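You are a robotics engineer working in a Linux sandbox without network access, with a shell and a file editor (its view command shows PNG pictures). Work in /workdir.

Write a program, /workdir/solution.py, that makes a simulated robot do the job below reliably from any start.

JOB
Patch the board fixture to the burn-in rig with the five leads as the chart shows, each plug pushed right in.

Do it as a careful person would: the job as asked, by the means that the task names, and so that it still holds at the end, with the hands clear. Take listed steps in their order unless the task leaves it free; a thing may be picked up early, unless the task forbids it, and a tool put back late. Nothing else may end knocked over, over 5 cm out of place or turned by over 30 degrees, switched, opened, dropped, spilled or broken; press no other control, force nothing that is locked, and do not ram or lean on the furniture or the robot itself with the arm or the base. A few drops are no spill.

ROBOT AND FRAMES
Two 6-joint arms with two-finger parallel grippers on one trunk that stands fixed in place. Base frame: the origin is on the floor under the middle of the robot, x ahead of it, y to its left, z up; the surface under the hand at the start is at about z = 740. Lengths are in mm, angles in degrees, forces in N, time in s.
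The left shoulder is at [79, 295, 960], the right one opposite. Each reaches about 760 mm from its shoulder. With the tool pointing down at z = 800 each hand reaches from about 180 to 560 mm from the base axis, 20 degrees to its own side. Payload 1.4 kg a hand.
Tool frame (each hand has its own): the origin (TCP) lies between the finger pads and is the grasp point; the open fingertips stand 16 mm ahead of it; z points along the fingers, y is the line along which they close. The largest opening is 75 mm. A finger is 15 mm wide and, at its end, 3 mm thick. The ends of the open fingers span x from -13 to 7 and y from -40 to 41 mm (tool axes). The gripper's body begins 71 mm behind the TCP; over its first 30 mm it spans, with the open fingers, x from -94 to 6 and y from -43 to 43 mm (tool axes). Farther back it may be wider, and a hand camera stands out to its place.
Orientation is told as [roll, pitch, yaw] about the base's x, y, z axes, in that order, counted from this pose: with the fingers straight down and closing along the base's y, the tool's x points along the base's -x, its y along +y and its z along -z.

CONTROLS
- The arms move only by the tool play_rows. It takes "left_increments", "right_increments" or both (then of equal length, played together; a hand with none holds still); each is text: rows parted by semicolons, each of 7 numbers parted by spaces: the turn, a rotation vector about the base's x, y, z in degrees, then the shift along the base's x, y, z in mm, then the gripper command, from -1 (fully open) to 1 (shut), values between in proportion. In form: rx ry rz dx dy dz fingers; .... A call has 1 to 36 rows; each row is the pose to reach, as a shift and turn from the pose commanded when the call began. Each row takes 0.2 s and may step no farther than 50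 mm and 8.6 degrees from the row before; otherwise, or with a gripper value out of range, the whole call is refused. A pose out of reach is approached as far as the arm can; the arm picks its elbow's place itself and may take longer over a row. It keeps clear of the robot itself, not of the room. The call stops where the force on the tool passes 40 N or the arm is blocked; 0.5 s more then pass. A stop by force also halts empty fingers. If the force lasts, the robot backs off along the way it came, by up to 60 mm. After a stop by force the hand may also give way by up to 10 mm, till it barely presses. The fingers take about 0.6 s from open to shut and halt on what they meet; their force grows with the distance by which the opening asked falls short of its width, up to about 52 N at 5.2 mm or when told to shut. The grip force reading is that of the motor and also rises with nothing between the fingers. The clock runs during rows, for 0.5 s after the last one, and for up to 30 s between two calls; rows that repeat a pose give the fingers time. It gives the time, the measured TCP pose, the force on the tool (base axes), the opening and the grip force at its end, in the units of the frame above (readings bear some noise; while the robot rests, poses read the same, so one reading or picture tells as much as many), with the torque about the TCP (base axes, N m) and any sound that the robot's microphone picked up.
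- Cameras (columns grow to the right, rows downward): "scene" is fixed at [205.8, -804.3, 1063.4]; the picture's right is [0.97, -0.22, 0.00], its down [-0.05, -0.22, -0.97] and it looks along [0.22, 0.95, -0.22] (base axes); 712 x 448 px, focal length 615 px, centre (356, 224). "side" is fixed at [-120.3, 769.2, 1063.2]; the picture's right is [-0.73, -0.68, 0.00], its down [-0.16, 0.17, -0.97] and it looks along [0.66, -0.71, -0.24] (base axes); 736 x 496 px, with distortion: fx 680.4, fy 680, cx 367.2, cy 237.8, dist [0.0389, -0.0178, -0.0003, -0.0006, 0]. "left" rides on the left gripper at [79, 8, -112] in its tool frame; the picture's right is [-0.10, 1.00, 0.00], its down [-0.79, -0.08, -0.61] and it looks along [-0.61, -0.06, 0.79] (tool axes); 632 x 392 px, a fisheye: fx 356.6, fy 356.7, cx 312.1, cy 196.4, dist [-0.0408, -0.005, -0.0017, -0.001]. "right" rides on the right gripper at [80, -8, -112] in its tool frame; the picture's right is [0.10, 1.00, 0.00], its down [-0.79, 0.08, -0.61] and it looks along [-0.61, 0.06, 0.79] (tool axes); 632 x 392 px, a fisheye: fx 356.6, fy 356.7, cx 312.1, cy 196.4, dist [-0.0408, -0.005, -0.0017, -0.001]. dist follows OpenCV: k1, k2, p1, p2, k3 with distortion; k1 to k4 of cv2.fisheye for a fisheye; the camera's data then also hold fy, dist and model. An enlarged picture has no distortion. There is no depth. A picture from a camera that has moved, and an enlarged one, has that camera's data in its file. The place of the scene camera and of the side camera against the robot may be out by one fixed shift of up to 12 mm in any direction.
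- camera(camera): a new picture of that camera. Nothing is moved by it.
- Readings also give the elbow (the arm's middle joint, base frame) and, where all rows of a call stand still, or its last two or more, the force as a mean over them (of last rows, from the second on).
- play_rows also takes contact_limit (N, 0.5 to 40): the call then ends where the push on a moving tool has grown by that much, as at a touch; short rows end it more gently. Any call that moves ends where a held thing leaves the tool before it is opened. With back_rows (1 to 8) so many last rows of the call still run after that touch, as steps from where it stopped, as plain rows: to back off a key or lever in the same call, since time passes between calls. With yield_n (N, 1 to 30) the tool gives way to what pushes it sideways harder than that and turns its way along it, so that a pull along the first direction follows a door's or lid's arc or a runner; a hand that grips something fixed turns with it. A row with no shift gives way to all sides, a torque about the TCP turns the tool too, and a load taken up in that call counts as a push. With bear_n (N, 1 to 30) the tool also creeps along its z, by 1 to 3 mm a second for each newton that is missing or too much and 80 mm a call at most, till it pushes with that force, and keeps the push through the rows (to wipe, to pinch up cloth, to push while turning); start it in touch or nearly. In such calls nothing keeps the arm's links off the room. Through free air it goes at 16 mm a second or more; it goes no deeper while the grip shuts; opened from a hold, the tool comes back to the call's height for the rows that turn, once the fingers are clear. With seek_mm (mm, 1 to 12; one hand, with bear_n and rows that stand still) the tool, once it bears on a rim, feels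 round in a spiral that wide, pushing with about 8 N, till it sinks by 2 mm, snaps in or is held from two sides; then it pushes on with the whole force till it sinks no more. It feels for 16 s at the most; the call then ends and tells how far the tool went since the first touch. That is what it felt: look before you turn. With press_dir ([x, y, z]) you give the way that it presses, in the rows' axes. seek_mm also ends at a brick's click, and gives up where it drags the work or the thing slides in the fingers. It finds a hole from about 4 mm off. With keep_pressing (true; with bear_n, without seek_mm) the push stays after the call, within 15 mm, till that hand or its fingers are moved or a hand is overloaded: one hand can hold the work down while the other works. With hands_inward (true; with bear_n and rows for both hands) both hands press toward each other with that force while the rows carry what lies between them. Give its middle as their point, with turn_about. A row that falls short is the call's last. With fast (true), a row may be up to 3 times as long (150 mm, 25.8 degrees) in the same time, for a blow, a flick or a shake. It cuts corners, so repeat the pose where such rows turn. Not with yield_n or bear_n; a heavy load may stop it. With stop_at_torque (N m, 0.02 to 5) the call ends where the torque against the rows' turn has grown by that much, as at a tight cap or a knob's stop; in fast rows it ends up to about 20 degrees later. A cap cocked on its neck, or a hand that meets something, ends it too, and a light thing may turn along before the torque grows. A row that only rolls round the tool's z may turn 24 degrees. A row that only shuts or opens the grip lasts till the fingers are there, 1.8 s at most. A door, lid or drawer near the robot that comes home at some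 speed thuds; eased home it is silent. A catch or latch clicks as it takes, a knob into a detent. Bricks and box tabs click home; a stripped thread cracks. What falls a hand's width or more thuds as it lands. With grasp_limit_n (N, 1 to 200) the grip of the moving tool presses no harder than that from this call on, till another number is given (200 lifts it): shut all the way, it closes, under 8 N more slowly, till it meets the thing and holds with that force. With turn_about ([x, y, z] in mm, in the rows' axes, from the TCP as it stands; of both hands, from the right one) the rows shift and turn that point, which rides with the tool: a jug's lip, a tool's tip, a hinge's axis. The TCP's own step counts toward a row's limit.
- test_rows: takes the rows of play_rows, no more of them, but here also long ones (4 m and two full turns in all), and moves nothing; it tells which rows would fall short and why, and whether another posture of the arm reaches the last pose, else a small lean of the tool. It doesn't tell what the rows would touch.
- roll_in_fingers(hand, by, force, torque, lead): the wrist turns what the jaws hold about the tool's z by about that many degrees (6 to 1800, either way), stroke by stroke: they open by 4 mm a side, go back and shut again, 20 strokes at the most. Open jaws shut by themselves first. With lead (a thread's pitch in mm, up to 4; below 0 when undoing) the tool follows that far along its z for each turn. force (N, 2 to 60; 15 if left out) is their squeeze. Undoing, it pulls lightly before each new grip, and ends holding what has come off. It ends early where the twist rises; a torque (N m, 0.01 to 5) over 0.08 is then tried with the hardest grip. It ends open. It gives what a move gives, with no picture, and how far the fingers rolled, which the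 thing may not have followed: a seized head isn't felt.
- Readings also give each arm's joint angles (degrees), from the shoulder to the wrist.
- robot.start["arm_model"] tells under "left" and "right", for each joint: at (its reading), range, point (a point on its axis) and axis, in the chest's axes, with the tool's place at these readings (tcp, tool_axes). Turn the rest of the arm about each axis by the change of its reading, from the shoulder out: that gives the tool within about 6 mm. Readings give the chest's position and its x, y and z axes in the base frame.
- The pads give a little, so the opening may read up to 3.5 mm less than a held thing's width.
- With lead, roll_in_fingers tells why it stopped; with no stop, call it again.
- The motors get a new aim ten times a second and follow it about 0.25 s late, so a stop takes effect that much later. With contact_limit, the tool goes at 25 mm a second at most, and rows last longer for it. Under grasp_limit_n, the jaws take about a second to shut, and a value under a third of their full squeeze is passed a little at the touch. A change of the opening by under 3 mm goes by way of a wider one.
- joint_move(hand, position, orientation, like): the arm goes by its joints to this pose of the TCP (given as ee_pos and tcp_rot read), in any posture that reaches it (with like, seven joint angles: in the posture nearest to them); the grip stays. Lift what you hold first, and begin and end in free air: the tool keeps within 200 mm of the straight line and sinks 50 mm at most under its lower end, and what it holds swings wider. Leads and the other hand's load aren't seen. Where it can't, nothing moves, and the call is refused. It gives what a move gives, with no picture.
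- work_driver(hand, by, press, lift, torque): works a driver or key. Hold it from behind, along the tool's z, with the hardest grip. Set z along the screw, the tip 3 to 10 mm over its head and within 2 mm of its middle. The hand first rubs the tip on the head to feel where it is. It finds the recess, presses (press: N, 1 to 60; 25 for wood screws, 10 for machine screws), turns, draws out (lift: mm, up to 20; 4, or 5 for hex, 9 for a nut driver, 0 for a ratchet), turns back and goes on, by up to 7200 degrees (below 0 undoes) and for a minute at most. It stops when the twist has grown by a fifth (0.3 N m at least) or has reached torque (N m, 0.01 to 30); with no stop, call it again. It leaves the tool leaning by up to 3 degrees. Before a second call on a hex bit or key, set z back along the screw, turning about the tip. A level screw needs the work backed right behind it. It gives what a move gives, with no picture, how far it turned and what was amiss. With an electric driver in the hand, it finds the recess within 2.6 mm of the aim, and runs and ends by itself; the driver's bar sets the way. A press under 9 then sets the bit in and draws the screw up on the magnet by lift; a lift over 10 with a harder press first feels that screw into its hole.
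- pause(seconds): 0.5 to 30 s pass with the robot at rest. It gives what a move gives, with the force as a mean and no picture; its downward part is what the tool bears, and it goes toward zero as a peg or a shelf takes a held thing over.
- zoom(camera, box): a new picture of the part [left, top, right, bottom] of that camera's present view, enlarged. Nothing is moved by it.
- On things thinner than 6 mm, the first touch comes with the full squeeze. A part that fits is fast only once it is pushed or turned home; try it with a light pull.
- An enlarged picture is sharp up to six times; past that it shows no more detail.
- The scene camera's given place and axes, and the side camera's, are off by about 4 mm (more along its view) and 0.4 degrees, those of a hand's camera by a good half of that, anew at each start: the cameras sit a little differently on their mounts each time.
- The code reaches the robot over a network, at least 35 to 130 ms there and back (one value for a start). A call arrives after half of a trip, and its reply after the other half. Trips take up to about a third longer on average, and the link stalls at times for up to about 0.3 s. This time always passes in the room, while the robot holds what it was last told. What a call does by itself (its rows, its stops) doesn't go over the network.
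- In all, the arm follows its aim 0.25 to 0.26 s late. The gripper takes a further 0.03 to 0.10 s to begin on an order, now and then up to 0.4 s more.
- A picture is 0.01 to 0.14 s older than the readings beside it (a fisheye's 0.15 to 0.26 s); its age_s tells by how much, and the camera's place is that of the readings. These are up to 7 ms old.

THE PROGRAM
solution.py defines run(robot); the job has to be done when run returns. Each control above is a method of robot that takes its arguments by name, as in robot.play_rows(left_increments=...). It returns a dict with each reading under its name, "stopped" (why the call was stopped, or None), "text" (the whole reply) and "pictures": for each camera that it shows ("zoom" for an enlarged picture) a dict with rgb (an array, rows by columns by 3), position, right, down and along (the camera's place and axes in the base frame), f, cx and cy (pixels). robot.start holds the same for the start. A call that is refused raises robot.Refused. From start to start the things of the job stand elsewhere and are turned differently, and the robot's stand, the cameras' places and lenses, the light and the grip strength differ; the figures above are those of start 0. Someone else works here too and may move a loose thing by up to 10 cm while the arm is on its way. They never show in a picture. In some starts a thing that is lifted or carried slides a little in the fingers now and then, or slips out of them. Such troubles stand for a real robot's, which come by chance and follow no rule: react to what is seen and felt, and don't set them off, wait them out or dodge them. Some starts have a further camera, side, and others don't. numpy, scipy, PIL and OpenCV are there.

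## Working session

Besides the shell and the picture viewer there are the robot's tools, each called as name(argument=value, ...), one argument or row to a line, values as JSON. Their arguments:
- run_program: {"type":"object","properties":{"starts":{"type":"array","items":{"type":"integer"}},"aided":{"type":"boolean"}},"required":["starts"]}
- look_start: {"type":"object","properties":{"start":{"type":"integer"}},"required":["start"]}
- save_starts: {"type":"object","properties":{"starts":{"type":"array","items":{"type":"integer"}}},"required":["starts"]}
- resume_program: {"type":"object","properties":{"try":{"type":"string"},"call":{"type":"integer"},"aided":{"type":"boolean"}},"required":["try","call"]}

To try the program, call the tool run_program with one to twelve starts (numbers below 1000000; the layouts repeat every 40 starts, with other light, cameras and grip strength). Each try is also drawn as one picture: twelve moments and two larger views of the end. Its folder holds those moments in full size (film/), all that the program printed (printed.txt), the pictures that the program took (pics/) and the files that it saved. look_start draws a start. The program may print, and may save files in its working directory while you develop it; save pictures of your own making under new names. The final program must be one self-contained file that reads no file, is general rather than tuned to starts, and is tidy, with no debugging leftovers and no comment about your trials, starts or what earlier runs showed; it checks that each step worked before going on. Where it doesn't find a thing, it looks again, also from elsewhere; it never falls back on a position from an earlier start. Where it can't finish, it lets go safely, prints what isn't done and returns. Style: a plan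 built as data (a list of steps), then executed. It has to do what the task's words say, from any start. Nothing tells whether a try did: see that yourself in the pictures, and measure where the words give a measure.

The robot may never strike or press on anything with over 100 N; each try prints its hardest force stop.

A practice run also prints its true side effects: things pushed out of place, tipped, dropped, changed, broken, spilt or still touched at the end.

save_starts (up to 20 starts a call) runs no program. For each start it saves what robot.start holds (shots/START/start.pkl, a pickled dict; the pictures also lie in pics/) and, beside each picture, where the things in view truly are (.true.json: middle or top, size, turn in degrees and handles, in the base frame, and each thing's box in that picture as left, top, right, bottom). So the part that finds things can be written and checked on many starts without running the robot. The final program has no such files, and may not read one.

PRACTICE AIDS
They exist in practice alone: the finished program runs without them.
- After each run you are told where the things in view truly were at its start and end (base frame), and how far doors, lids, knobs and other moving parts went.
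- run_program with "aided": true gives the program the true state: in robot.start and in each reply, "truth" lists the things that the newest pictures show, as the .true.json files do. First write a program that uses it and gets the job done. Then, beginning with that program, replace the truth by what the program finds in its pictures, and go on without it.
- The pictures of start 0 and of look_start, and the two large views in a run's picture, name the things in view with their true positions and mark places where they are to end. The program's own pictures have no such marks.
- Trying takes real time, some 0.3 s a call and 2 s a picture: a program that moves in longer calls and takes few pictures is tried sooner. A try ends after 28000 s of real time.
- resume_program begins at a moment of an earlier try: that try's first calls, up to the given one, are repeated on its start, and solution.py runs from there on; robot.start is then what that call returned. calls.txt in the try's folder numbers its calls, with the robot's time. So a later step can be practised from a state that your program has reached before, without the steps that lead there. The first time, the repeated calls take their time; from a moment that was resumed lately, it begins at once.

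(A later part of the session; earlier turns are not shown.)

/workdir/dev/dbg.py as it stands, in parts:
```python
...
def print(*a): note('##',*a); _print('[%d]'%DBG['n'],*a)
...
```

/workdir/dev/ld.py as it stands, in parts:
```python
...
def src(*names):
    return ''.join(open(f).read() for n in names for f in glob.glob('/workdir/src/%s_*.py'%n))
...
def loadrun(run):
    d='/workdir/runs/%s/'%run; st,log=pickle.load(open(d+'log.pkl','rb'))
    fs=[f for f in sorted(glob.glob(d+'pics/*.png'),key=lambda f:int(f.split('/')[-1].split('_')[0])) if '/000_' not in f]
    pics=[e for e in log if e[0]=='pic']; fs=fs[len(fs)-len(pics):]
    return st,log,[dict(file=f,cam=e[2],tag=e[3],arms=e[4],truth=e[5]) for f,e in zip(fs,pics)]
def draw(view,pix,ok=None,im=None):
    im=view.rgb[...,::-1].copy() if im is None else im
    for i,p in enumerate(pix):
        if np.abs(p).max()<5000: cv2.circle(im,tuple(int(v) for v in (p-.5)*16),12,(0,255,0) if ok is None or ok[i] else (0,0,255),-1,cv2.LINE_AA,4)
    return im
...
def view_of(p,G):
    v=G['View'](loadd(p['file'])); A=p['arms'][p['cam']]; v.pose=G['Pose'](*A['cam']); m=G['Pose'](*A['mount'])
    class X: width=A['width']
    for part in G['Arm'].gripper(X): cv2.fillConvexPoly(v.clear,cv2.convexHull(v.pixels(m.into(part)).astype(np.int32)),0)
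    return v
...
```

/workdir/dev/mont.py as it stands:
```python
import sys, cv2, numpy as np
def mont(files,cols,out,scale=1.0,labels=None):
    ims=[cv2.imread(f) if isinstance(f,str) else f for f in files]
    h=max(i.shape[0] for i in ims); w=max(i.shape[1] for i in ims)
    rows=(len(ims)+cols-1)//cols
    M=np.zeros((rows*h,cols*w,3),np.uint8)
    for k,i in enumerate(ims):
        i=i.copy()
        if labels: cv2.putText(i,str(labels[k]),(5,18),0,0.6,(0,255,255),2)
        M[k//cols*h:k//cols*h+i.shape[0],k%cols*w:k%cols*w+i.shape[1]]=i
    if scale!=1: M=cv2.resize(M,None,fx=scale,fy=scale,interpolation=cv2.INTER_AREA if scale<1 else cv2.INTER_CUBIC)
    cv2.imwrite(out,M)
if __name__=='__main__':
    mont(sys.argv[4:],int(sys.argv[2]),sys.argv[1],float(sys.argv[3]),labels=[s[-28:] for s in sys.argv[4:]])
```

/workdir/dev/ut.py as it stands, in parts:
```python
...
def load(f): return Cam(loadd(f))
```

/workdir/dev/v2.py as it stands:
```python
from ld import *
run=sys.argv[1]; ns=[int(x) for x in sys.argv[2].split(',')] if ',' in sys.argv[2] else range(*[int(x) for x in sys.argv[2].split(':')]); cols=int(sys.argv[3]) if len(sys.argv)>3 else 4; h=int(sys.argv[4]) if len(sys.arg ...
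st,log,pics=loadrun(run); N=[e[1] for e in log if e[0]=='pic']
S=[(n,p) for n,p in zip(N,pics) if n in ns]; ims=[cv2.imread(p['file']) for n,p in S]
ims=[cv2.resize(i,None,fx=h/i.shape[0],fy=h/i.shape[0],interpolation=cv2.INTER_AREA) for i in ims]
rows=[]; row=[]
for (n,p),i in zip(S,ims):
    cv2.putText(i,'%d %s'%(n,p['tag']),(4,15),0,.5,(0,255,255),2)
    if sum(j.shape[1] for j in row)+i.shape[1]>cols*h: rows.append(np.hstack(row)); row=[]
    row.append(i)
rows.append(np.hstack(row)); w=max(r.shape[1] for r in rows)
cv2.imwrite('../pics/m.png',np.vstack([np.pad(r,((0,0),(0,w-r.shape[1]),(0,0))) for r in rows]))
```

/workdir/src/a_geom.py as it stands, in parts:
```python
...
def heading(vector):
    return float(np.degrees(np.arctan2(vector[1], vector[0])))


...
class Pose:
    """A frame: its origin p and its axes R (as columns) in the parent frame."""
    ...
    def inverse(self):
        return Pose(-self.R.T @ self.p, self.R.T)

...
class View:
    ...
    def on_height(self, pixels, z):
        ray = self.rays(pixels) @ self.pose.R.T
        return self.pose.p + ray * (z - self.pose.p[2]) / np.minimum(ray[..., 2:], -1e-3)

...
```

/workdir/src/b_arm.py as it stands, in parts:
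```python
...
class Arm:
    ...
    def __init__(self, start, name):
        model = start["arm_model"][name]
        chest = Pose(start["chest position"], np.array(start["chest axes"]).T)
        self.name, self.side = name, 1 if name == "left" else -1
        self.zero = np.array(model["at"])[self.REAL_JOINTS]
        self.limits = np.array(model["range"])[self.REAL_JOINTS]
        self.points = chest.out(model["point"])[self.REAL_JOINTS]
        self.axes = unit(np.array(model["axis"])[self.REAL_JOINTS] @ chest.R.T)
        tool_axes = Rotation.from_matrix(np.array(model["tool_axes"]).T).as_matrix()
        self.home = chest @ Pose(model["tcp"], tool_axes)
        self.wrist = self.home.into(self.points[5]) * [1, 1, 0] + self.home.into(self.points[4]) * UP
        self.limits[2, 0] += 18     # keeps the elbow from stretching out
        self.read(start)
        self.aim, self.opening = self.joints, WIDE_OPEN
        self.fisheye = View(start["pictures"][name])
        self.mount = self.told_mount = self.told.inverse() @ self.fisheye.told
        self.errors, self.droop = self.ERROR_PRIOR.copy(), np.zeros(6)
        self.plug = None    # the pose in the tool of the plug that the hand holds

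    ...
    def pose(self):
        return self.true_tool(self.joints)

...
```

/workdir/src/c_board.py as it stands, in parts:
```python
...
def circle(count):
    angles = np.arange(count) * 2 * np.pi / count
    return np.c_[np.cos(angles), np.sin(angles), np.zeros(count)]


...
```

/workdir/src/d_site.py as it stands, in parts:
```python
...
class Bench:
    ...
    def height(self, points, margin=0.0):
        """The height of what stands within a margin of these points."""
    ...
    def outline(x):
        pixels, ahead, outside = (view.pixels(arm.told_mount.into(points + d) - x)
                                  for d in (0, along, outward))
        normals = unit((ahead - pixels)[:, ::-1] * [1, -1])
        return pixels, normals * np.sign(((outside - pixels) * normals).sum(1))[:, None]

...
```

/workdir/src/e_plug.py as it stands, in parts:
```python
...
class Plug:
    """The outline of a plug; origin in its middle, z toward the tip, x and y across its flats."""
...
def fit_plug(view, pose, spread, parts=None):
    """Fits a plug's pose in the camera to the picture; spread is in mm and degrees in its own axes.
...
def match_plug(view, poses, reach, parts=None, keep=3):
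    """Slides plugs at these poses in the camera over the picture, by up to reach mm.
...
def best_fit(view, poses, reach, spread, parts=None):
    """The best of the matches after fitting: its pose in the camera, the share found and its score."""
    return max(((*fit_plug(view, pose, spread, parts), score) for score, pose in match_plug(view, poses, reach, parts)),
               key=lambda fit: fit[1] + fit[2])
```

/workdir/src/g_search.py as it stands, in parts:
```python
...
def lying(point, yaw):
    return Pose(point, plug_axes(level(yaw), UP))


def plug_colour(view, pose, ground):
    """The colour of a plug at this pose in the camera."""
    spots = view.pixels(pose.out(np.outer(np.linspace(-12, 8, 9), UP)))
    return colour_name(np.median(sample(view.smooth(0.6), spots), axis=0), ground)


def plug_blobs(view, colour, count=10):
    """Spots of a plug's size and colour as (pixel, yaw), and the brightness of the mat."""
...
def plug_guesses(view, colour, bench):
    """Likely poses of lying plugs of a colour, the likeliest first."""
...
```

```bash
cd /workdir/dev; python - <<'E'
from ld import *
st,log,pics=loadrun('027_start19')
for n in (250,253,264,268,269,270,271,272,273,274,277,280,284,285,286,287,288,290,293):
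    e=log[n-1]
    if e[0]=='move':
        r=e[2]; print(n,e[1]['left'],r['left_ee_pos'],r['left_tcp_rot'],r['left_ft_force'],r['left_wrist_torque'],r['left_joint angles'],r['clock'])
    else: print(n,[(t['name'],t['centre'],t.get('turn'),t.get('size')) for t in e[5] if 'black' in t['name']], e[4]['left']['tool'][0], e[4]['left']['cam'][0])
print(log[263][5])
E
python -c "
import json;d=json.load(open('/workdir/shots/19/pics/000_side.true.json'));print(str(d)[:3000])"
```

```text
250 [('black lead', [524.0, 358.0, 743.0], None, None), ('black plug', [555.0, 259.0, 746.0], None, [12.0, 12.0, 52.0]), ('black plug', [511.0, 255.0, 746.0], None, [12.0, 12.0, 52.0])] [379.4  153.75 997.61] [ 369.37  117.21 1128.12]
253 [('black lead', [524.0, 358.0, 743.0], None, None), ('black plug', [555.0, 259.0, 746.0], None, [12.0, 12.0, 52.0]), ('black plug', [511.0, 255.0, 746.0], None, [12.0, 12.0, 52.0])] [576.65 360.88 889.94] [ 546.99  348.97 1022.02]
264 [('black lead', [524.0, 358.0, 743.0], None, None), ('black plug', [555.0, 259.0, 746.0], None, [12.0, 12.0, 52.0]), ('black plug', [511.0, 255.0, 746.0], None, [12.0, 12.0, 52.0])] [566.89 355.25 868.44] [ 547.    347.3  1002.64]
268 [-17.63  68.44  52.32  65.49  53.11  74.43] [550.0, 316.4, 796.3] [-2.7, 37.2, 93.5] [1.7, 1.3, -1.0] [-0.01, -0.02, 0.0] [-17.7, 69.3, 0.0, 52.5, 65.6, 53.4, 74.3] 680.3
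269 [('black lead', [524.0, 358.0, 743.0], None, None), ('black plug', [555.0, 259.0, 746.0], None, [12.0, 12.0, 52.0]), ('black plug', [511.0, 255.0, 746.0], None, [12.0, 12.0, 52.0])] [541.4  329.11 787.41] [536.49 328.75 923.22]
270 [-12.6   66.93  61.51  54.19  52.48  80.32] [551.6, 271.7, 772.2] [-3.1, 37.6, 92.9] [0.6, 0.2, -1.2] [0.03, 0.0, -0.02] [-12.7, 67.8, 0.0, 61.5, 54.3, 52.5, 80.0] 685.9
271 [('black lead', [531.0, 349.0, 743.0], None, None), ('black plug', [555.0, 241.0, 746.0], None, [12.0, 12.0, 52.0]), ('black plug', [511.0, 255.0, 746.0], None, [12.0, 12.0, 52.0])] [543.97 285.04 762.97] [537.95 285.1  898.73]
272 [-15.62  64.52  57.42  62.82  52.82  76.68] [546.3, 293.1, 800.2] [-1.5, 37.9, 94.3] [0.3, -0.7, -1.9] [0.0, -0.02, 0.03] [-15.3, 66.2, 0.0, 58.2, 62.2, 52.5, 77.2] 687.8
273 [-19.55  62.79  35.71  86.5   53.41  71.98] [554.2, 331.7, 909.3] [-5.9, 37.4, 92.1] [-0.4, -0.6, -2.7] [-0.01, -0.02, 0.07] [-19.4, 63.4, 0.0, 38.3, 84.3, 52.6, 72.7] 689.4
274 [-27.98 -34.23 117.51  67.35  73.23 -26.57] [240.4, 359.9, 1040.7] [-2.2, -33.0, -1.8] [1.1, -1.2, 0.8] [-0.07, 0.01, 0.01] [-28.1, -33.8, 0.0, 116.7, 68.7, 72.3, -26.0] 693.4
277 [('black lead', [531.0, 349.0, 743.0], None, None), ('black plug', [555.0, 241.0, 746.0], None, [12.0, 12.0, 52.0]), ('black plug', [511.0, 255.0, 746.0], None, [12.0, 12.0, 52.0])] [ 379.19  155.1  1001.79] [ 368.58  118.83 1132.33]
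280 [('black lead', [531.0, 349.0, 743.0], None, None), ('black plug', [555.0, 241.0, 746.0], None, [12.0, 12.0, 52.0]), ('black plug', [511.0, 255.0, 746.0], None, [12.0, 12.0, 52.0])] [575.52 337.45 877.4 ] [ 548.82  328.72 1010.35]
284 [-15.43  68.81  50.54  66.6   53.15  74.5 ] [554.9, 298.8, 803.8] [-3.7, 37.0, 90.9] [3.3, 0.4, 0.2] [0.0, 0.03, 0.0] [-15.5, 69.0, 0.0, 51.2, 66.2, 53.3, 74.5] 714.3
285 [('black lead', [531.0, 349.0, 743.0], None, None), ('black plug', [555.0, 241.0, 746.0], None, [12.0, 12.0, 52.0]), ('black plug', [511.0, 255.0, 746.0], None, [12.0, 12.0, 52.0])] [546.89 311.97 794.76] [540.13 311.21 930.48]
286 [-10.51  67.52  60.09  55.18  52.53  80.21] [552.7, 253.3, 774.3] [-3.1, 37.4, 90.9] [3.4, 0.3, -1.1] [0.02, 0.0, 0.02] [-10.5, 68.0, 0.0, 60.4, 54.9, 52.6, 80.4] 720.0
287 [('black lead', [537.0, 345.0, 743.0], None, None), ('black plug', [556.0, 233.0, 746.0], None, [12.0, 12.0, 52.0]), ('black plug', [511.0, 255.0, 746.0], None, [12.0, 12.0, 52.0])] [545.61 267.01 765.01] [539.61 266.79 900.77]
288 [-13.51  65.17  55.9   63.83  52.87  76.6 ] [547.7, 274.8, 800.2] [-1.5, 37.8, 92.2] [0.1, 1.2, -2.3] [0.0, -0.01, 0.03] [-13.1, 66.7, 0.0, 57.2, 62.7, 52.7, 77.4] 721.9
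290 [-28.03 -34.17 117.3   67.65  73.2  -26.76] [240.2, 358.2, 1042.4] [-2.3, -33.0, -1.9] [1.8, -0.1, 1.8] [-0.11, 0.03, 0.03] [-27.7, -33.8, 0.0, 116.4, 69.1, 72.4, -25.7] 727.5
293 [('black lead', [537.0, 345.0, 743.0], None, None), ('black plug', [556.0, 233.0, 746.0], None, [12.0, 12.0, 52.0]), ('black plug', [511.0, 255.0, 746.0], None, [12.0, 12.0, 52.0])] [ 378.71  154.63 1001.59] [ 368.77  117.98 1132.07]
[{'name': 'red lead', 'centre': [334.0, -282.0, 743.0], 'corners': [[333.0, -345.0, 742.0], [366.0, -335.0, 742.0], [334.0, -202.0, 746.0], [292.0, -213.0, 746.0]], 'top_z': 746.0}, {'name': 'red plug', 'centre': [328.0, -178.0, 746.0], 'size': [12.0, 12.0, 52.0], 'yaw': -24.0, 'tilt': 90, 'foot_top_z': [740.0, 752.0]}, {'name': 'red plug', 'centre': [285.0, -190.0, 746.0], 'size': [12.0, 12.0, 52.0], 'yaw': -16.0, 'tilt': 90, 'foot_top_z': [740.0, 752.0]}, {'name': 'black lead', 'centre': [524.0, 358.0, 743.0], 'corners': [[509.0, 279.0, 746.0], [553.0, 283.0, 746.0], [537.0, 421.0, 742.0], [503.0, 415.0, 742.0]], 'top_z': 746.0}, {'name': 'black plug', 'centre': [555.0, 259.0, 746.0], 'size': [12.0, 12.0, 52.0], 'yaw': -89.0, 'tilt': 90, 'foot_top_z': [740.0, 752.0]}, {'name': 'black plug', 'centre': [511.0, 255.0, 746.0], 'size': [12.0, 12.0, 52.0], 'yaw': -79.0, 'tilt': 90, 'foot_top_z': [740.0, 752.0]}, {'name': 'yellow lead', 'centre': [443.0, -14.0, 867.0], 'corners': [[474.0, -57.0, 869.0], [513.0, -28.0, 852.0], [403.0, 59.0, 808.0], [407.0, -21.0, 896.0]], 'top_z': 903.0}, {'name': 'yellow plug', 'centre': [505.0, -16.0, 808.0], 'size': [12.0, 12.0, 52.0], 'yaw': 134.0, 'tilt': 0, 'foot_top_z': [782.0, 834.0]}, {'name': 'yellow plug', 'centre': [403.0, 59.0, 784.0], 'size': [12.0, 12.0, 52.0], 'yaw': -124.0, 'tilt': 1, 'foot_top_z': [758.0, 810.0]}, {'name':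 'blue lead', 'centre': [492.0, -59.0, 845.0], 'corners': [[506.0, -107.0, 844.0], [545.0, -81.0, 853.0], [505.0, 20.0, 832.0], [403.0, -60.0, 808.0]], 'top_z': 856.0}, {'name': 'blue plug', 'centre': [403.0, -60.0, 784.0], 'size': [12.0, 12.0, 52.0], 'yaw': -159.0, 'tilt': 1, 'foot_top_z': [758.0, 810.0]}, {'name': 'blue plug', 'centre': [505.0, 20.0, 808.0], 'size': [12.0, 12.0, 52.0], 'yaw': 134.0, 'tilt': 0, 'foot_top_z': [782.0, 834.0]}, {'name': 'white lead', 'centre': [455.0, -54.0, 887.0], 'corners': [[505.0, -88.0, 832.0], [504.0, -84.0, 867.0], [403.0, -20.0, 808.0], [403.0, -21.0, 821.0]], 'top_z': 946.0}, {'name': 'white plug', 'centre': [505.0, -88.0, 808.0], 'size': [12.0, 12.0, 52.0], 'yaw': -46.0, 'tilt': 0, 'foot_top_z': [782.0, 834.0]}, {'name': 'white plug', 'centre': [403.0, -20.0, 784.0], 'size': [12.0, 12.0, 52.0], 'yaw': 21.0, 'tilt': 0, 'foot_top_z': [758.0, 810.0]}, {'name': 'notebook', 'centre': [758.0, 450.0, 746.0], 'size': [155.0, 210.0, 13.0], 'yaw': -84.0, 'tilt': 0, 'foot_top_z': [740.0, 753.0]}]
{'time_s': 0.0, 'things': [{'name': 'red lead', 'centre': [334.0, -282.0, 743.0], 'corners': [[333.0, -345.0, 742.0], [366.0, -335.0, 742.0], [334.0, -202.0, 746.0], [292.0, -213.0, 746.0]], 'top_z': 746.0, 'box': [226, 322, 293, 404]}, {'name': 'red plug', 'centre': [328.0, -178.0, 746.0], 'size': [12.0, 12.0, 52.0], 'yaw': -24.0, 'tilt': 90, 'foot_top_z': [740.0, 752.0], 'box': [290, 309, 308, 334]}, {'name': 'red plug', 'centre': [285.0, -190.0, 746.0], 'size': [12.0, 12.0, 52.0], 'yaw': -16.0, 'tilt': 90, 'foot_top_z': [740.0, 752.0], 'box': [269, 299, 286, 324]}, {'name': 'black lead', 'centre': [524.0, 358.0, 743.0], 'corners': [[509.0, 279.0, 746.0], [553.0, 283.0, 746.0], [537.0, 421.0, 742.0], [503.0, 415.0, 742.0]], 'top_z': 746.0, 'box':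 [529, 183, 577, 230]}, {'name': 'black plug', 'centre': [555.0, 259.0, 746.0], 'size': [12.0, 12.0, 52.0], 'yaw': -89.0, 'tilt': 90, 'foot_top_z': [740.0, 752.0], 'box': [537, 229, 550, 249]}, {'name': 'black plug', 'centre': [511.0, 255.0, 746.0], 'size': [12.0, 12.0, 52.0], 'yaw': -79.0, 'tilt': 90, 'foot_top_z': [740.0, 752.0], 'box': [516, 220, 529, 238]}, {'name': 'yellow lead', 'centre': [256.0, 338.0, 743.0], 'corners': [[241.0, 259.0, 746.0], [284.0, 263.0, 746.0], [271.0, 396.0, 742.0], [232.0, 393.0, 742.0]], 'top_z': 746.0, 'box': [417, 131, 465, 171]}, {'name': 'yellow plug', 'centre': [287.0, 239.0, 746.0], 'size': [12.0, 12.0, 52.0], 'yaw': -60.0, 'tilt': 90, 'foot_top_z': [740.0, 752.0], 'box': [420, 171, 435, 186]}, {'name': 'yellow plug', 'centre': [243.0, 235.0, 746.0], 'size': [12.0, 12.0, 52.0], 'yaw': -89.0, 'tilt': 90, 'foot_top_z': [740.0, 752.0], 'box': [403, 162, 418, 178]}, {'name': 'blue lead', 'centre': [410.0, 281.0, 743.0], 'corners': [[400.0, 201.0, 746.0], [447.0, 328.0, 742.0], [414.0, 341.0, 742.0], [360.0, 218.0, 746.0]], 'top_z': 746.0, 'box': [451, 182, 515, 216]}, {'name': 'blue plug', 'centre': [391.0, 179.0, 746.0], 'size': [12.0, 12.0, 52.0], 'yaw': -106.0, 'tilt': 90, 'foot_top_z': [740.0, 752.0], 'box': [439, 215, 462, 225]}, {'name': 'blue plug', 'centre': [350.0, 196.0, 746.0], 'size': [12.0, 12.0, 52.0], 'yaw': -140.0, 'tilt': 90, 'foot_top_z': [740.0, 752.0], 'box': [428, 200, 451, 211]}, {'name': 'white lead', 'centre': [450.0, -326.0, 743.0], 'corners': [[437.0, -392.0, 742.0], [468.0, -384.0, 742.0], [468.0, -248.0, 746.0], [424.0, -250.0, 746.0]], 'top_z': 746.0, 'box': [246, 385, 330, 474]}, {'name': 'white plug', 'centre': [467.0, -224.0, 746.0], 'size': [12.0, 12.0, 52.0], 'yaw': -56.0, 'tilt': 90, 'foot_top_z': [740.0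, 752.0], 'box': [327, 378, 351, 404]}, {'name': 'white plug', 'centre': [423.0, -226.0, 746.0], 'size': [12.0, 12.0, 52.0], 'yaw': -52.0, 'tilt': 90, 'foot_top_z': [740.0, 752.0], 'box': [308, 362, 330, 388]}, {'name': 'patch chart', 'centre': [709.0, 120.0, 873.0], 'size': [420.0, 193.0, 265.0], 'yaw': -93.0, 'tilt': 0, 'foot_top_z': [740.0, 1005.0], 'box': [460, 182, 752, 474]}]}
```

```bash
cd /workdir; cp solution.py dev/last_full.py; cat > solution.py <<'E'
def run(robot):
    def show(tag):
        r=robot.zoom(camera='side',box=[480,130,640,260])
        print(tag,r['left_ee_pos'] if 'left_ee_pos' in r else '',[(t['name'][6],t['centre']) for t in r['truth'] if 'black' in t['name']])
    show('0')
    for k in range(5):
        robot.play_rows(left_increments='0 0 0 0.3 -9 -4.8 0.2;'*3+'0 0 0 0.3 -9 -4.8 0.2')
        show(k+1)
    robot.camera(camera='scene'); robot.camera(camera='side')
E
```

```text
(no output)
```

resume_program(
  try="027_start19",
  call=269,
  aided=true,
)

```text
start 19: the program ran to its end; ended at 688 s after 13 calls; force stops 0; side effects: none; picture: runs/028_start19/film.png
truly, at the start (base frame, mm): red lead middle [334.0, -282.0, 743.0]; red plug middle [328.0, -178.0, 746.0], turned -24.0 degrees; red plug middle [285.0, -190.0, 746.0], turned -16.0 degrees; black lead middle [524.0, 358.0, 743.0]; black plug middle [555.0, 259.0, 746.0], turned -89.0 degrees; black plug middle [511.0, 255.0, 746.0], turned -79.0 degrees; yellow lead middle [256.0, 338.0, 743.0]; yellow plug middle [287.0, 239.0, 746.0], turned -60.0 degrees; yellow plug middle [243.0, 235.0, 746.0], turned -89.0 degrees; blue lead middle [410.0, 281.0, 743.0]; blue plug middle [391.0, 179.0, 746.0], turned -106.0 degrees; blue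 plug middle [350.0, 196.0, 746.0], turned -140.0 degrees; white lead middle [450.0, -326.0, 743.0]; white plug middle [467.0, -224.0, 746.0], turned -56.0 degrees; white plug middle [423.0, -226.0, 746.0], turned -52.0 degrees; patch chart middle [709.0, 120.0, 873.0], turned -93.0 degrees
truly, at the end (base frame, mm): red lead middle [334.0, -282.0, 743.0]; red plug middle [328.0, -178.0, 746.0], turned -24.0 degrees; red plug middle [285.0, -190.0, 746.0], turned -16.0 degrees; black lead middle [524.0, 358.0, 743.0]; black plug middle [555.0, 259.0, 746.0], turned -89.0 degrees; black plug middle [511.0, 255.0, 746.0], turned -79.0 degrees; yellow lead middle [443.0, -14.0, 867.0]; yellow plug middle [505.0, -16.0, 808.0], turned 134.0 degrees; yellow plug middle [403.0, 59.0, 784.0], turned -124.0 degrees; blue lead middle [492.0, -59.0, 845.0]; blue plug middle [403.0, -60.0, 784.0], turned -159.0 degrees; blue plug middle [505.0, 20.0, 808.0], turned 134.0 degrees; white lead middle [455.0, -54.0, 887.0]; white plug middle [505.0, -88.0, 808.0], turned -46.0 degrees; white plug middle [403.0, -20.0, 784.0], turned 21.0 degrees; patch chart middle [709.0, 120.0, 873.0], turned -93.0 degrees
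0  [('l', [524.0, 358.0, 743.0]), ('p', [555.0, 259.0, 746.0]), ('p', [511.0, 255.0, 746.0])]
1  [('l', [524.0, 358.0, 743.0]), ('p', [555.0, 259.0, 746.0]), ('p', [511.0, 255.0, 746.0])]
2  [('l', [524.0, 358.0, 743.0]), ('p', [555.0, 259.0, 746.0]), ('p', [511.0, 255.0, 746.0])]
3  [('l', [524.0, 358.0, 743.0]), ('p', [555.0, 259.0, 746.0]), ('p', [511.0, 255.0, 746.0])]
4  [('l', [524.0, 358.0, 743.0]), ('p', [555.0, 259.0, 746.0]), ('p', [511.0, 255.0, 746.0])]
5  [('l', [524.0, 358.0, 743.0]), ('p', [555.0, 259.0, 746.0]), ('p', [511.0, 255.0, 746.0])]
```

```bash
cd /workdir; ls runs/028_start19/pics | tail -12; cd dev; python - <<'E'
import cv2,glob,numpy as np
fs=sorted(glob.glob('../runs/028_start19/pics/*.png'))
print(fs[-10:])
ims=[cv2.imread(f) for f in fs[-8:]]
z=[cv2.resize(i,(520,420)) for i in (ims[0],ims[3],ims[5])]
w=[cv2.resize(i,(780,500)) for i in ims[6:]]
cv2.imwrite('../pics/m.png',np.vstack([np.hstack(z),np.hstack(w)]))
E
```

```text
316_zoom.json
316_zoom.png
318_zoom.json
318_zoom.png
320_zoom.json
320_zoom.png
322_zoom.json
322_zoom.png
323_scene.json
323_scene.png
324_side.json
324_side.png
['../runs/028_start19/pics/311_zoom.png', '../runs/028_start19/pics/312_zoom.png', '../runs/028_start19/pics/314_zoom.png', '../runs/028_start19/pics/316_zoom.png', '../runs/028_start19/pics/318_zoom.png', '../runs/028_start19/pics/320_zoom.png', '../runs/028_start19/pics/322_zoom.png', '../runs/028_start19/pics/323_scene.png', '../runs/028_start19/pics/324_side.png']
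```

View /workdir/pics/m.png

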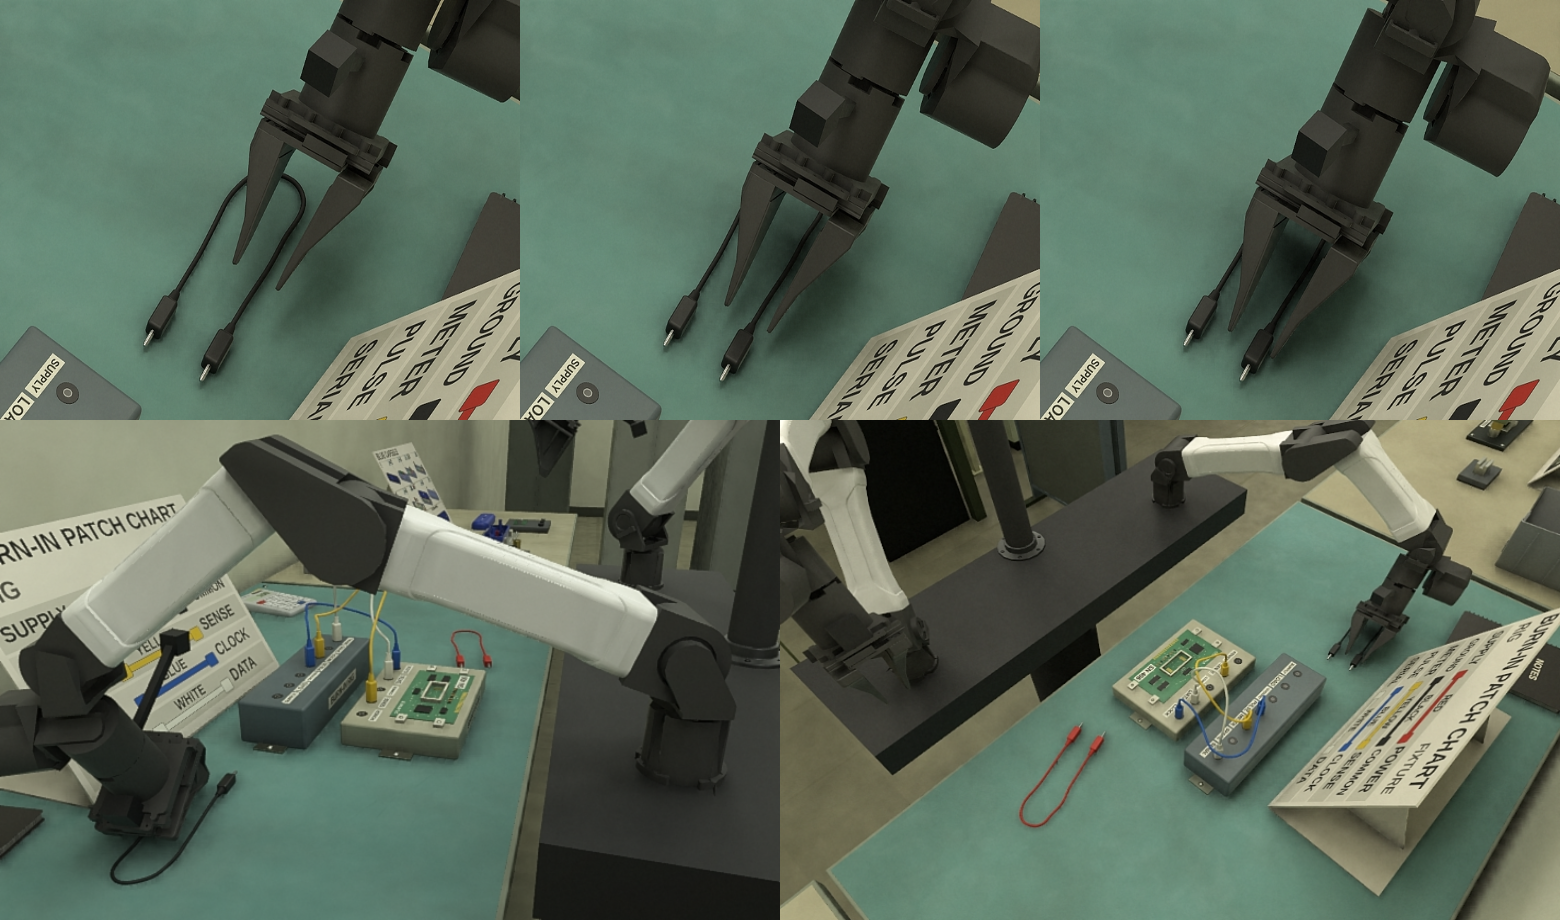

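```bash
cd /workdir/dev; cat >> ld.py <<'E'
def loadjob(run,n,G):
    import types
    m=sys.modules['ckmod']=types.ModuleType('ckmod'); m.__dict__.update(G)
    ck=pickle.load(open('/workdir/runs/%s/ck.pkl'%run,'rb')); return pickle.loads(ck[max(k for k in ck if k<=n)])
def picn(log,pics,n):
    return pics[[e[1] for e in log if e[0]=='pic'].index(n)]
E
cat > y1.py <<'E'
from ld import *
exec(src(*'abcdefghi'))
run=sys.argv[1]; st,log,pics=loadrun(run); colour=sys.argv[2]; ims=[]
for n in map(int,sys.argv[3:]):
    j=loadjob(run,n,globals()); p=picn(log,pics,n); v=view_of(p,globals())
    print(n,[t['centre'] for t in p['truth'] or [] if t['name']==colour+' plug'])
    B,g=plug_blobs(v,colour); im=v.rgb[...,::-1].copy()
    for k,(px,yaw) in enumerate(B):
        pt=v.on_height(px,746); sc,po=match_plug(v,[v.pose.inverse()@lying(pt,yaw+e+t) for e in(0,180) for t in(-10,-5,0,5,10)],6)[0]
        print('  ',k,px,yaw,pt,j.bench.height(pt),'%.2f'%sc,plug_colour(v,po,g)); cv2.circle(im,tuple(px.astype(int)),3,(0,0,255)); cv2.putText(im,str(k),tuple(px.astype(int)+5),0,.4,(0,255,255))
    print([g.p for g in plug_guesses(v,colour,j.bench)]); ims.append(im)
cv2.imwrite('../pics/m.png',np.hstack(ims))
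E
python y1.py 027_start19 black 253 264
```

```text
253 [[555.0, 259.0, 746.0], [511.0, 255.0, 746.0]]
   0 [143.62  60.8 ] 165 [785.46 254.63 746.  ] 984.0165251331845 0.28 black
   1 [193.79 127.14] 90 [720.51 327.69 746.  ] 897.5489824847557 0.20 white
   2 [132.3  130.48] 165 [797.63 325.66 746.  ] 1003.5686869290164 0.37 black
   3 [198.21  87.08] 165 [716.46 291.16 746.  ] 890.525004047849 0.24 white
   4 [145.21  42.33] 165 [785.46 234.34 746.  ] 983.2166454839032 0.31 white
   5 [139.66 111.65] 165 [787.49 307.4  746.  ] 988.8883093553051 0.41 black
   6 [360.58  75.79] 75 [572.37 291.16 746.  ] 740.0 0.44 black
   7 [155.95  10.27] 45 [775.31 199.84 746.  ] 967.8963637026047 0.23 white
   8 [417.47  78.71] 120 [527.72 293.19 746.  ] 740.0 0.52 black
   9 [199.67  53.22] 165 [716.46 258.69 746.  ] 889.2451958977704 0.07 black
[array([524.57, 293.15, 746.25]), array([575.2 , 284.11, 747.85])]
264 [[555.0, 259.0, 746.0], [511.0, 255.0, 746.0]]
   0 [192.93 133.58] 90 [684.14 325.66 746.  ] 847.4206122164663 0.17 black
   1 [131.37 138.14] 165 [749.15 325.66 746.  ] 936.867064673231 0.34 black
   2 [87.06 43.34] 135 [822.29 220.02 746.  ] 1033.3303281754193 0.14 white
   3 [141.71  66.17] 165 [741.02 260.65 746.  ] 923.123797272251 0.29 white
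   4 [198.43  88.84] 15 [680.07 289.09 746.  ] 840.3888239369736 0.10 white
   5 [417.58  75.76] 105 [509.41 285.03 746.  ] 740.0 0.52 black
   6 [200.02  58.21] 165 [680.07 262.68 746.  ] 839.3478236205299 0.05 black
   7 [133.53 117.57] 165 [747.12 307.38 746.  ] 933.3511709745677 0.35 black
   8 [83.51 70.79] 135 [822.29 250.49 746.  ] 1034.5314812802194 0.14 white
   9 [140.32  46.13] 165 [745.09 240.33 746.  ] 927.9134316715684 0.24 white
[array([507.98, 289.4 , 745.19])]
```

View /workdir/pics/m.png

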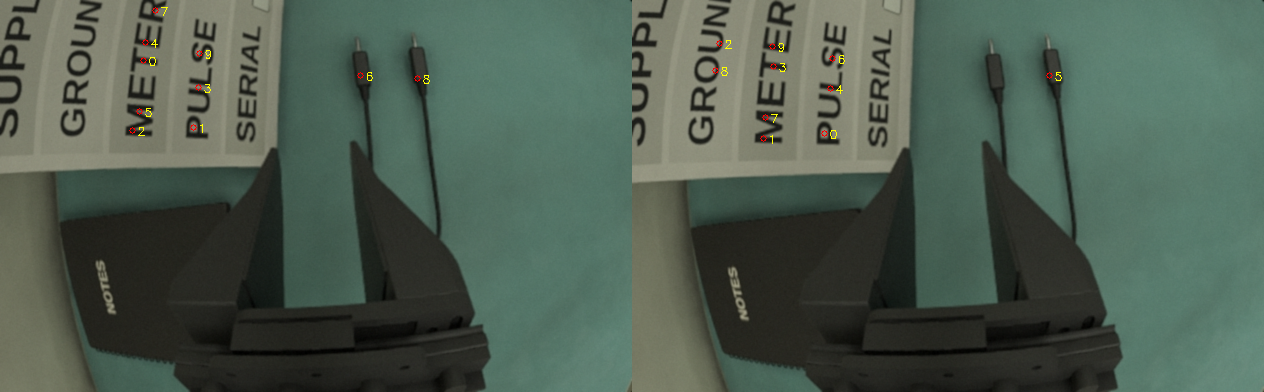

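```bash
cd /workdir/dev; python - <<'E'
from ld import *
st,log,pics=loadrun('027_start19')
for n in (252,253,254,255,256,263,264,265,266,279,280,281):
    e=log[n-1]
    if e[0]=='move':
        r=e[2]; print(n,'aim',e[1]['left'],r['left_ee_pos'],r['left_tcp_rot'],r['left_ft_force'],r['left_joint angles'],r['clock'])
    else:
        d=json.load(open(picn(log,pics,n)['file'].replace('.png','.json'))); print(n,d['position'],np.array(d['along']),d.get('age_s'),e[4]['left']['q'])
E
sed -n 250,257p ../runs/027_start19/calls.txt;sed -n 262,267p ../runs/027_start19/calls.txt
```

```text
252 aim [-19.3   70.51  26.78  86.5   53.76  69.81] [584.2, 346.9, 899.8] [-15.8, 31.9, 84.7] [-4.8, -3.3, -0.4] [-19.4, 68.9, 0.0, 27.8, 80.8, 54.8, 70.7] 657.3
253 [545.3, 339.2, 1031.9] [ 0.29  0.1  -0.95] 0.164 [-19.38  68.87  27.76  80.88  54.85  70.67]
254 [545.8, 339.4, 1029.7] [ 0.29  0.1  -0.95] 0.18 [-19.48  68.9   27.5   80.71  54.87  70.6 ]
255 [545.8, 339.4, 1029.7] [ 0.29  0.1  -0.95] 0.17 [-19.47  69.33  27.18  80.66  54.83  70.52]
256 [545.8, 339.4, 1029.7] [ 0.29  0.1  -0.95] 0.174 [-19.47  69.35  27.14  80.68  54.83  70.52]
263 aim [-19.25  70.94  25.35  86.5   53.76  69.85] [574.7, 341.6, 877.9] [-10.8, 33.8, 87.2] [4.0, 1.5, -1.0] [-19.2, 70.9, 0.0, 29.1, 82.2, 54.8, 70.6] 671.7
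264 [545.0, 337.2, 1012.6] [ 0.21  0.07 -0.98] 0.161 [-19.19  71.02  28.8   82.32  54.77  70.65]
265 [544.8, 337.2, 1013.1] [ 0.21  0.07 -0.97] 0.177 [-19.26  70.6   29.47  82.04  54.89  70.58]
266 [544.8, 337.2, 1013.1] [ 0.21  0.07 -0.97] 0.174 [-19.26  70.46  29.66  81.96  54.85  70.56]
279 aim [-17.06  72.75  21.5   86.5   53.84  69.67] [582.6, 323.3, 887.1] [-14.1, 32.8, 82.8] [3.6, 1.6, 1.3] [-16.9, 70.7, 0.0, 27.2, 81.6, 54.7, 70.2] 705.4
280 [546.5, 318.6, 1019.5] [ 0.26  0.07 -0.96] 0.186 [-16.95  70.5   27.6   81.36  54.61  70.21]
281 [546.1, 318.8, 1019.0] [ 0.26  0.07 -0.96] 0.159 [-17.    70.4   27.83  81.32  54.72  70.15]
250 652.0 s camera
251 653.9 s zoom
252 657.3 s play_rows
253 657.4 s camera
254 659.4 s zoom
255 659.7 s zoom
256 660.0 s zoom
257 660.2 s zoom
262 667.0 s zoom
263 671.7 s play_rows
264 671.8 s camera
265 673.6 s zoom
266 673.8 s zoom
267 674.1 s zoom
```

```bash
cd /workdir/dev; python v2.py 027_start19 253,254,256,264,265,266 4 330
```

```text
(no output)
```

View /workdir/pics/m.png

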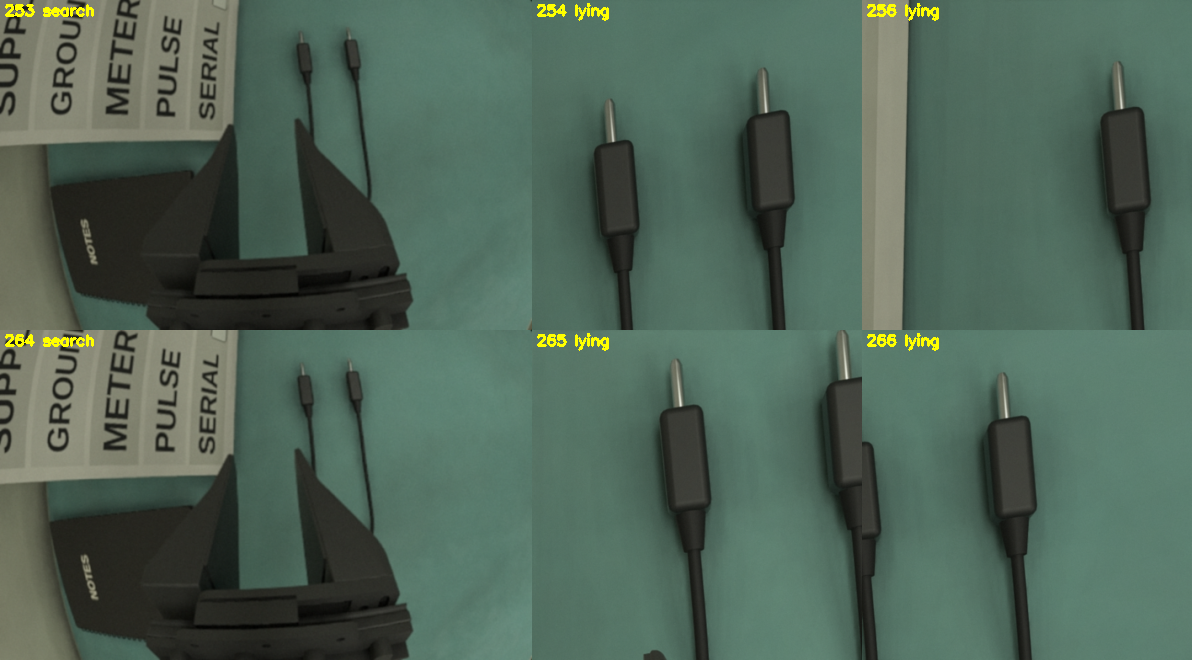

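```bash
cd /workdir/dev; python - <<'E'
from ld import *
import os
A=[];Q=[]
for r in sorted(os.listdir('../runs')):
    if r<'021' or not os.path.exists('../runs/%s/log.pkl'%r): continue
    st,log=pickle.load(open('../runs/%s/log.pkl'%r,'rb'))
    for e in log:
        if e[0]=='move':
            for h in('left','right'):
                A.append(e[1][h]); Q.append(np.array(e[2][h+'_joint angles'])[[0,1,3,4,5,6]])
print(np.array(st['arm_model']['left']['range'])[[0,1,3,4,5,6]].T)
A=np.array(A);Q=np.array(Q); print(len(A)); print(A.min(0),A.max(0)); print(Q.min(0),Q.max(0))
bad=np.abs(A-Q).max(1)>3.2
u,i=np.unique(A[bad].round(),axis=0,return_index=True)
for a,q in list(zip(A[bad][i],Q[bad][i]))[:40]: print(a.round(),(q-a).round(1))
hi=A[:,3]>78; print(np.unique(np.c_[A[hi,3],Q[hi,3]].round(),axis=0).T)
lo=A[:,2]<40; print(np.unique(np.c_[A[lo,2],Q[lo,2]].round(),axis=0).T)
E
```

```text
[[-148.  -88.    2.  -88.    2. -118.]
 [ 173.  118.  175.   88.  178.  118.]]
2250
[-35.92 -35.22  21.5  -44.41  42.69 -96.13] [ 64.32  72.75 159.    86.5  143.25 107.18]
[-35.8 -35.2  27.2 -44.5  44.  -94.9] [ 63.8  70.9 158.7  86.7 142.2 106.2]
[-19.  71.  25.  86.  54.  70.] [ 0.  -0.   3.8 -4.3  1.   0.7]
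[-19.  71.  27.  86.  54.  70.] [-0.1 -1.6  1.  -5.7  1.   0.9]
[-17.  64.  33.  86.  53.  72.] [ 0.2 -0.4  5.  -3.4 -0.7  0.9]
[-17.  73.  22.  86.  54.  70.] [ 0.2 -2.   5.7 -4.9  0.9  0.5]
[ 13.  31. 127. -22.  64. -20.] [-0.  -3.  -1.4 -4.4 -1.4  0. ]
[ 13.  32. 127. -20.  64. -20.] [-0.2 -3.1 -1.5 -7.5 -2.  -0.1]
[ 13.  33. 127. -18.  65. -20.] [ 0.  -3.7 -2.3 -8.7 -2.4 -0. ]
[ 14.  29. 123. -11.  66. -22.] [-0.1 -3.  -1.7 -4.5 -1.5 -0. ]
[ 14.  29. 124. -12.  67. -22.] [ 0.1 -2.4 -2.2 -4.1 -2.2  0.6]
[ 14.  30. 123. -11.  67. -21.] [ 0.  -1.7 -1.5 -6.1 -1.5 -0. ]
[ 14.  31. 124. -14.  67. -22.] [ 0.1 -3.1 -1.1 -6.6 -1.5  0.1]
[ 14.  32. 125. -12.  67. -22.] [ 0.2 -3.2 -1.5 -8.8 -1.9  0.1]
[ 23.  32. 122. -17.  73. -15.] [ 0.3 -1.6 -1.9 -7.3 -1.8  0.6]
[ 23.  32. 122. -16.  72. -14.] [-0.  -2.  -1.8 -7.1 -1.1  0.1]
[ 23.  34. 122. -18.  72. -15.] [ 0.  -2.9 -1.5 -7.2 -1.1  0.1]
[ 28.  33. 117. -20.  75. -11.] [ 0.  -1.4 -1.2 -3.8 -0.6  0.3]
[ 28.  34. 118. -17.  75. -11.] [ 0.4 -2.6 -2.  -6.  -1.8  0.8]
[ 28.  34. 118. -16.  77. -12.] [ 0.5 -2.9 -1.9 -5.7 -1.4  0.9]
[ 28.  35. 117. -16.  75. -10.] [ 0.1 -3.3 -2.  -5.6 -1.3  0.2]
[ 28.  35. 117. -16.  77. -12.] [ 0.4 -2.9 -2.  -6.  -1.4  0.7]
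[ 28.  35. 117. -15.  77. -12.] [ 0.3 -2.8 -2.4 -5.2 -1.4  0.7]
[ 28.  36. 116. -15.  76. -12.] [ 0.1 -3.4 -1.9 -5.6 -0.8  0.1]
[ 28.  37. 117. -20.  75. -11.] [-0.  -3.2 -0.6 -6.  -0.8  0.1]
[ 28.  37. 117. -18.  75. -10.] [ 0.2 -4.4 -1.8 -5.5 -1.4  0.3]
[ 28.  38. 117. -17.  75. -10.] [ 0.1 -3.5 -1.4 -8.3 -0.8 -0.2]
[ 28.  38. 117. -15.  75. -11.] [ 0.1 -5.  -2.3 -7.8 -1.7  0.5]
[ 28.  38. 118. -13.  75. -11.] [ -0.1  -5.7  -2.4 -10.3  -2.3   0.4]
[ 28.  39. 117. -15.  75. -10.] [ 0.1 -4.  -2.5 -9.2 -1.2 -0.1]
[ 29.  35. 117. -15.  76. -12.] [ 0.2 -3.4 -1.6 -6.3 -0.8  0.2]
[ 29.  36. 116. -15.  76. -12.] [ 0.1 -3.7 -1.3 -6.5 -0.9  0. ]
[ 29.  36. 116. -15.  76. -11.] [ 0.1 -3.6 -1.1 -6.7 -0.8  0.1]
[ 29.  36. 116. -14.  76. -12.] [ 0.  -3.6 -1.  -6.7 -0.8  0.1]
[ 29.  36. 116. -14.  77. -11.] [ 0.  -3.8 -1.2 -6.2 -0.9  0.1]
[ 32.  36. 113. -14.  78.  -8.] [ 0.4 -2.1 -2.4 -5.2 -1.3  0.7]
[ 32.  37. 111. -14.  78.  -8.] [ 0.4 -2.5 -2.3 -4.4 -1.4  0.8]
[ 32.  37. 112. -14.  79.  -8.] [ 0.2 -2.6 -2.3 -5.1 -1.3  0.5]
[ 32.  37. 112. -13.  78.  -8.] [ 0.1 -2.7 -1.6 -6.1 -0.6  0.1]
[ 32.  37. 113. -14.  79.  -8.] [ 0.5 -2.2 -2.2 -5.5 -1.3  0.7]
[ 32.  38. 110. -12.  80. -10.] [ 0.4 -2.8 -2.  -5.6 -1.4  0.8]
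[ 32.  38. 110. -12.  80.  -9.] [ 0.5 -2.8 -2.4 -5.1 -1.2  0.8]
[[78. 78. 79. 79. 79. 80. 80. 81. 81. 81. 82. 82. 82. 83. 83. 83. 84. 84. 84. 84. 85. 85. 86. 86. 86. 86. 86. 86. 86. 86.]
 [78. 79. 78. 79. 80. 79. 80. 80. 81. 82. 81. 82. 83. 82. 83. 84. 82. 83. 84. 85. 85. 86. 80. 81. 82. 83. 84. 85. 86. 87.]]
[[22. 25. 27. 33. 33. 34. 34. 36. 37.]
 [27. 29. 28. 34. 38. 33. 36. 38. 38.]]
```

```bash
cd /workdir/dev; cat > y2.py <<'E'
from ld import *
exec(src(*'abcdefghi'))
run=sys.argv[1]; st,log,pics=loadrun(run); ims=[]
for n in map(int,sys.argv[2:]):
    p=picn(log,pics,n); v=view_of(p,globals()); c=v.on_height(v.size/2,746)
    poses=[v.pose.inverse()@lying(c,y) for y in range(-100,-70,3)]
    for depths in ((1.0,),(0.94,1,1.06)):
        P=[Pose(q.p*d,q.R) for q in poses for d in depths]
        for sc,po in match_plug(v,P,12):
            f,sh=fit_plug(v,po,(5,5,5,1,3,1)); w=v.pose@f; print(n,len(depths),'%.2f %.2f'%(sc,sh),(v.pose@po).p,w.p,'%.0f'%heading(w.R[:,2]))
    f,sh,sc=best_fit(v,poses,12,(5,5,5,1,3,1)); ims.append(cv2.resize(draw(v,Plug.outline(v,f)[0]),(500,500)))
cv2.imwrite('../pics/m.png',np.hstack(ims))
E
python y2.py 027_start19 266 282 260; sed -n 268,275p ../runs/028_start19/calls.txt
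```

```text
266 1 0.68 0.46 [506.65 278.65 746.99] [505.99 278.69 744.77] -84
266 1 0.64 0.42 [507.38 278.95 746.8 ] [506.46 278.27 743.71] -86
266 1 0.61 0.78 [505.9  278.71 747.09] [504.47 275.61 736.55] -83
266 3 0.74 0.77 [504.37 273.37 731.9 ] [503.6  273.32 730.33] -83
266 3 0.70 0.77 [503.18 273.47 732.06] [503.62 273.36 730.47] -83
266 3 0.68 0.46 [506.65 278.65 746.99] [505.99 278.69 744.77] -84
282 1 0.68 0.49 [508.09 278.71 747.42] [506.67 277.25 739.96] -84
282 1 0.67 0.77 [506.99 278.47 747.63] [505.59 275.85 735.72] -83
282 1 0.62 0.52 [508.09 278.71 747.42] [507.71 277.95 743.82] -80
282 3 0.75 0.81 [504.55 274.24 732.14] [505.27 275.32 733.5 ] -83
282 3 0.73 0.47 [505.71 274.89 731.84] [505.88 275.9  734.98] -84
282 3 0.68 0.49 [508.09 278.71 747.42] [506.67 277.25 739.96] -84
260 1 0.51 0.48 [552.37 274.08 743.03] [550.52 273.02 747.22] -86
260 1 0.51 0.65 [552.09 275.63 743.54] [552.06 274.64 744.3 ] -83
260 1 0.50 0.46 [552.06 274.9  743.23] [550.4  273.06 747.35] -86
260 3 0.55 0.61 [563.35 284.25 720.17] [562.61 283.07 722.17] -84
260 3 0.52 0.59 [562.97 283.95 719.87] [562.19 282.8  723.06] -84
260 3 0.51 0.48 [552.37 274.08 743.03] [550.52 273.02 747.22] -86
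268 680.3 s play_rows
269 680.4 s zoom
270 680.5 s zoom
271 681.9 s play_rows
272 682.0 s zoom
273 683.4 s play_rows
274 683.5 s zoom
275 684.9 s play_rows
```

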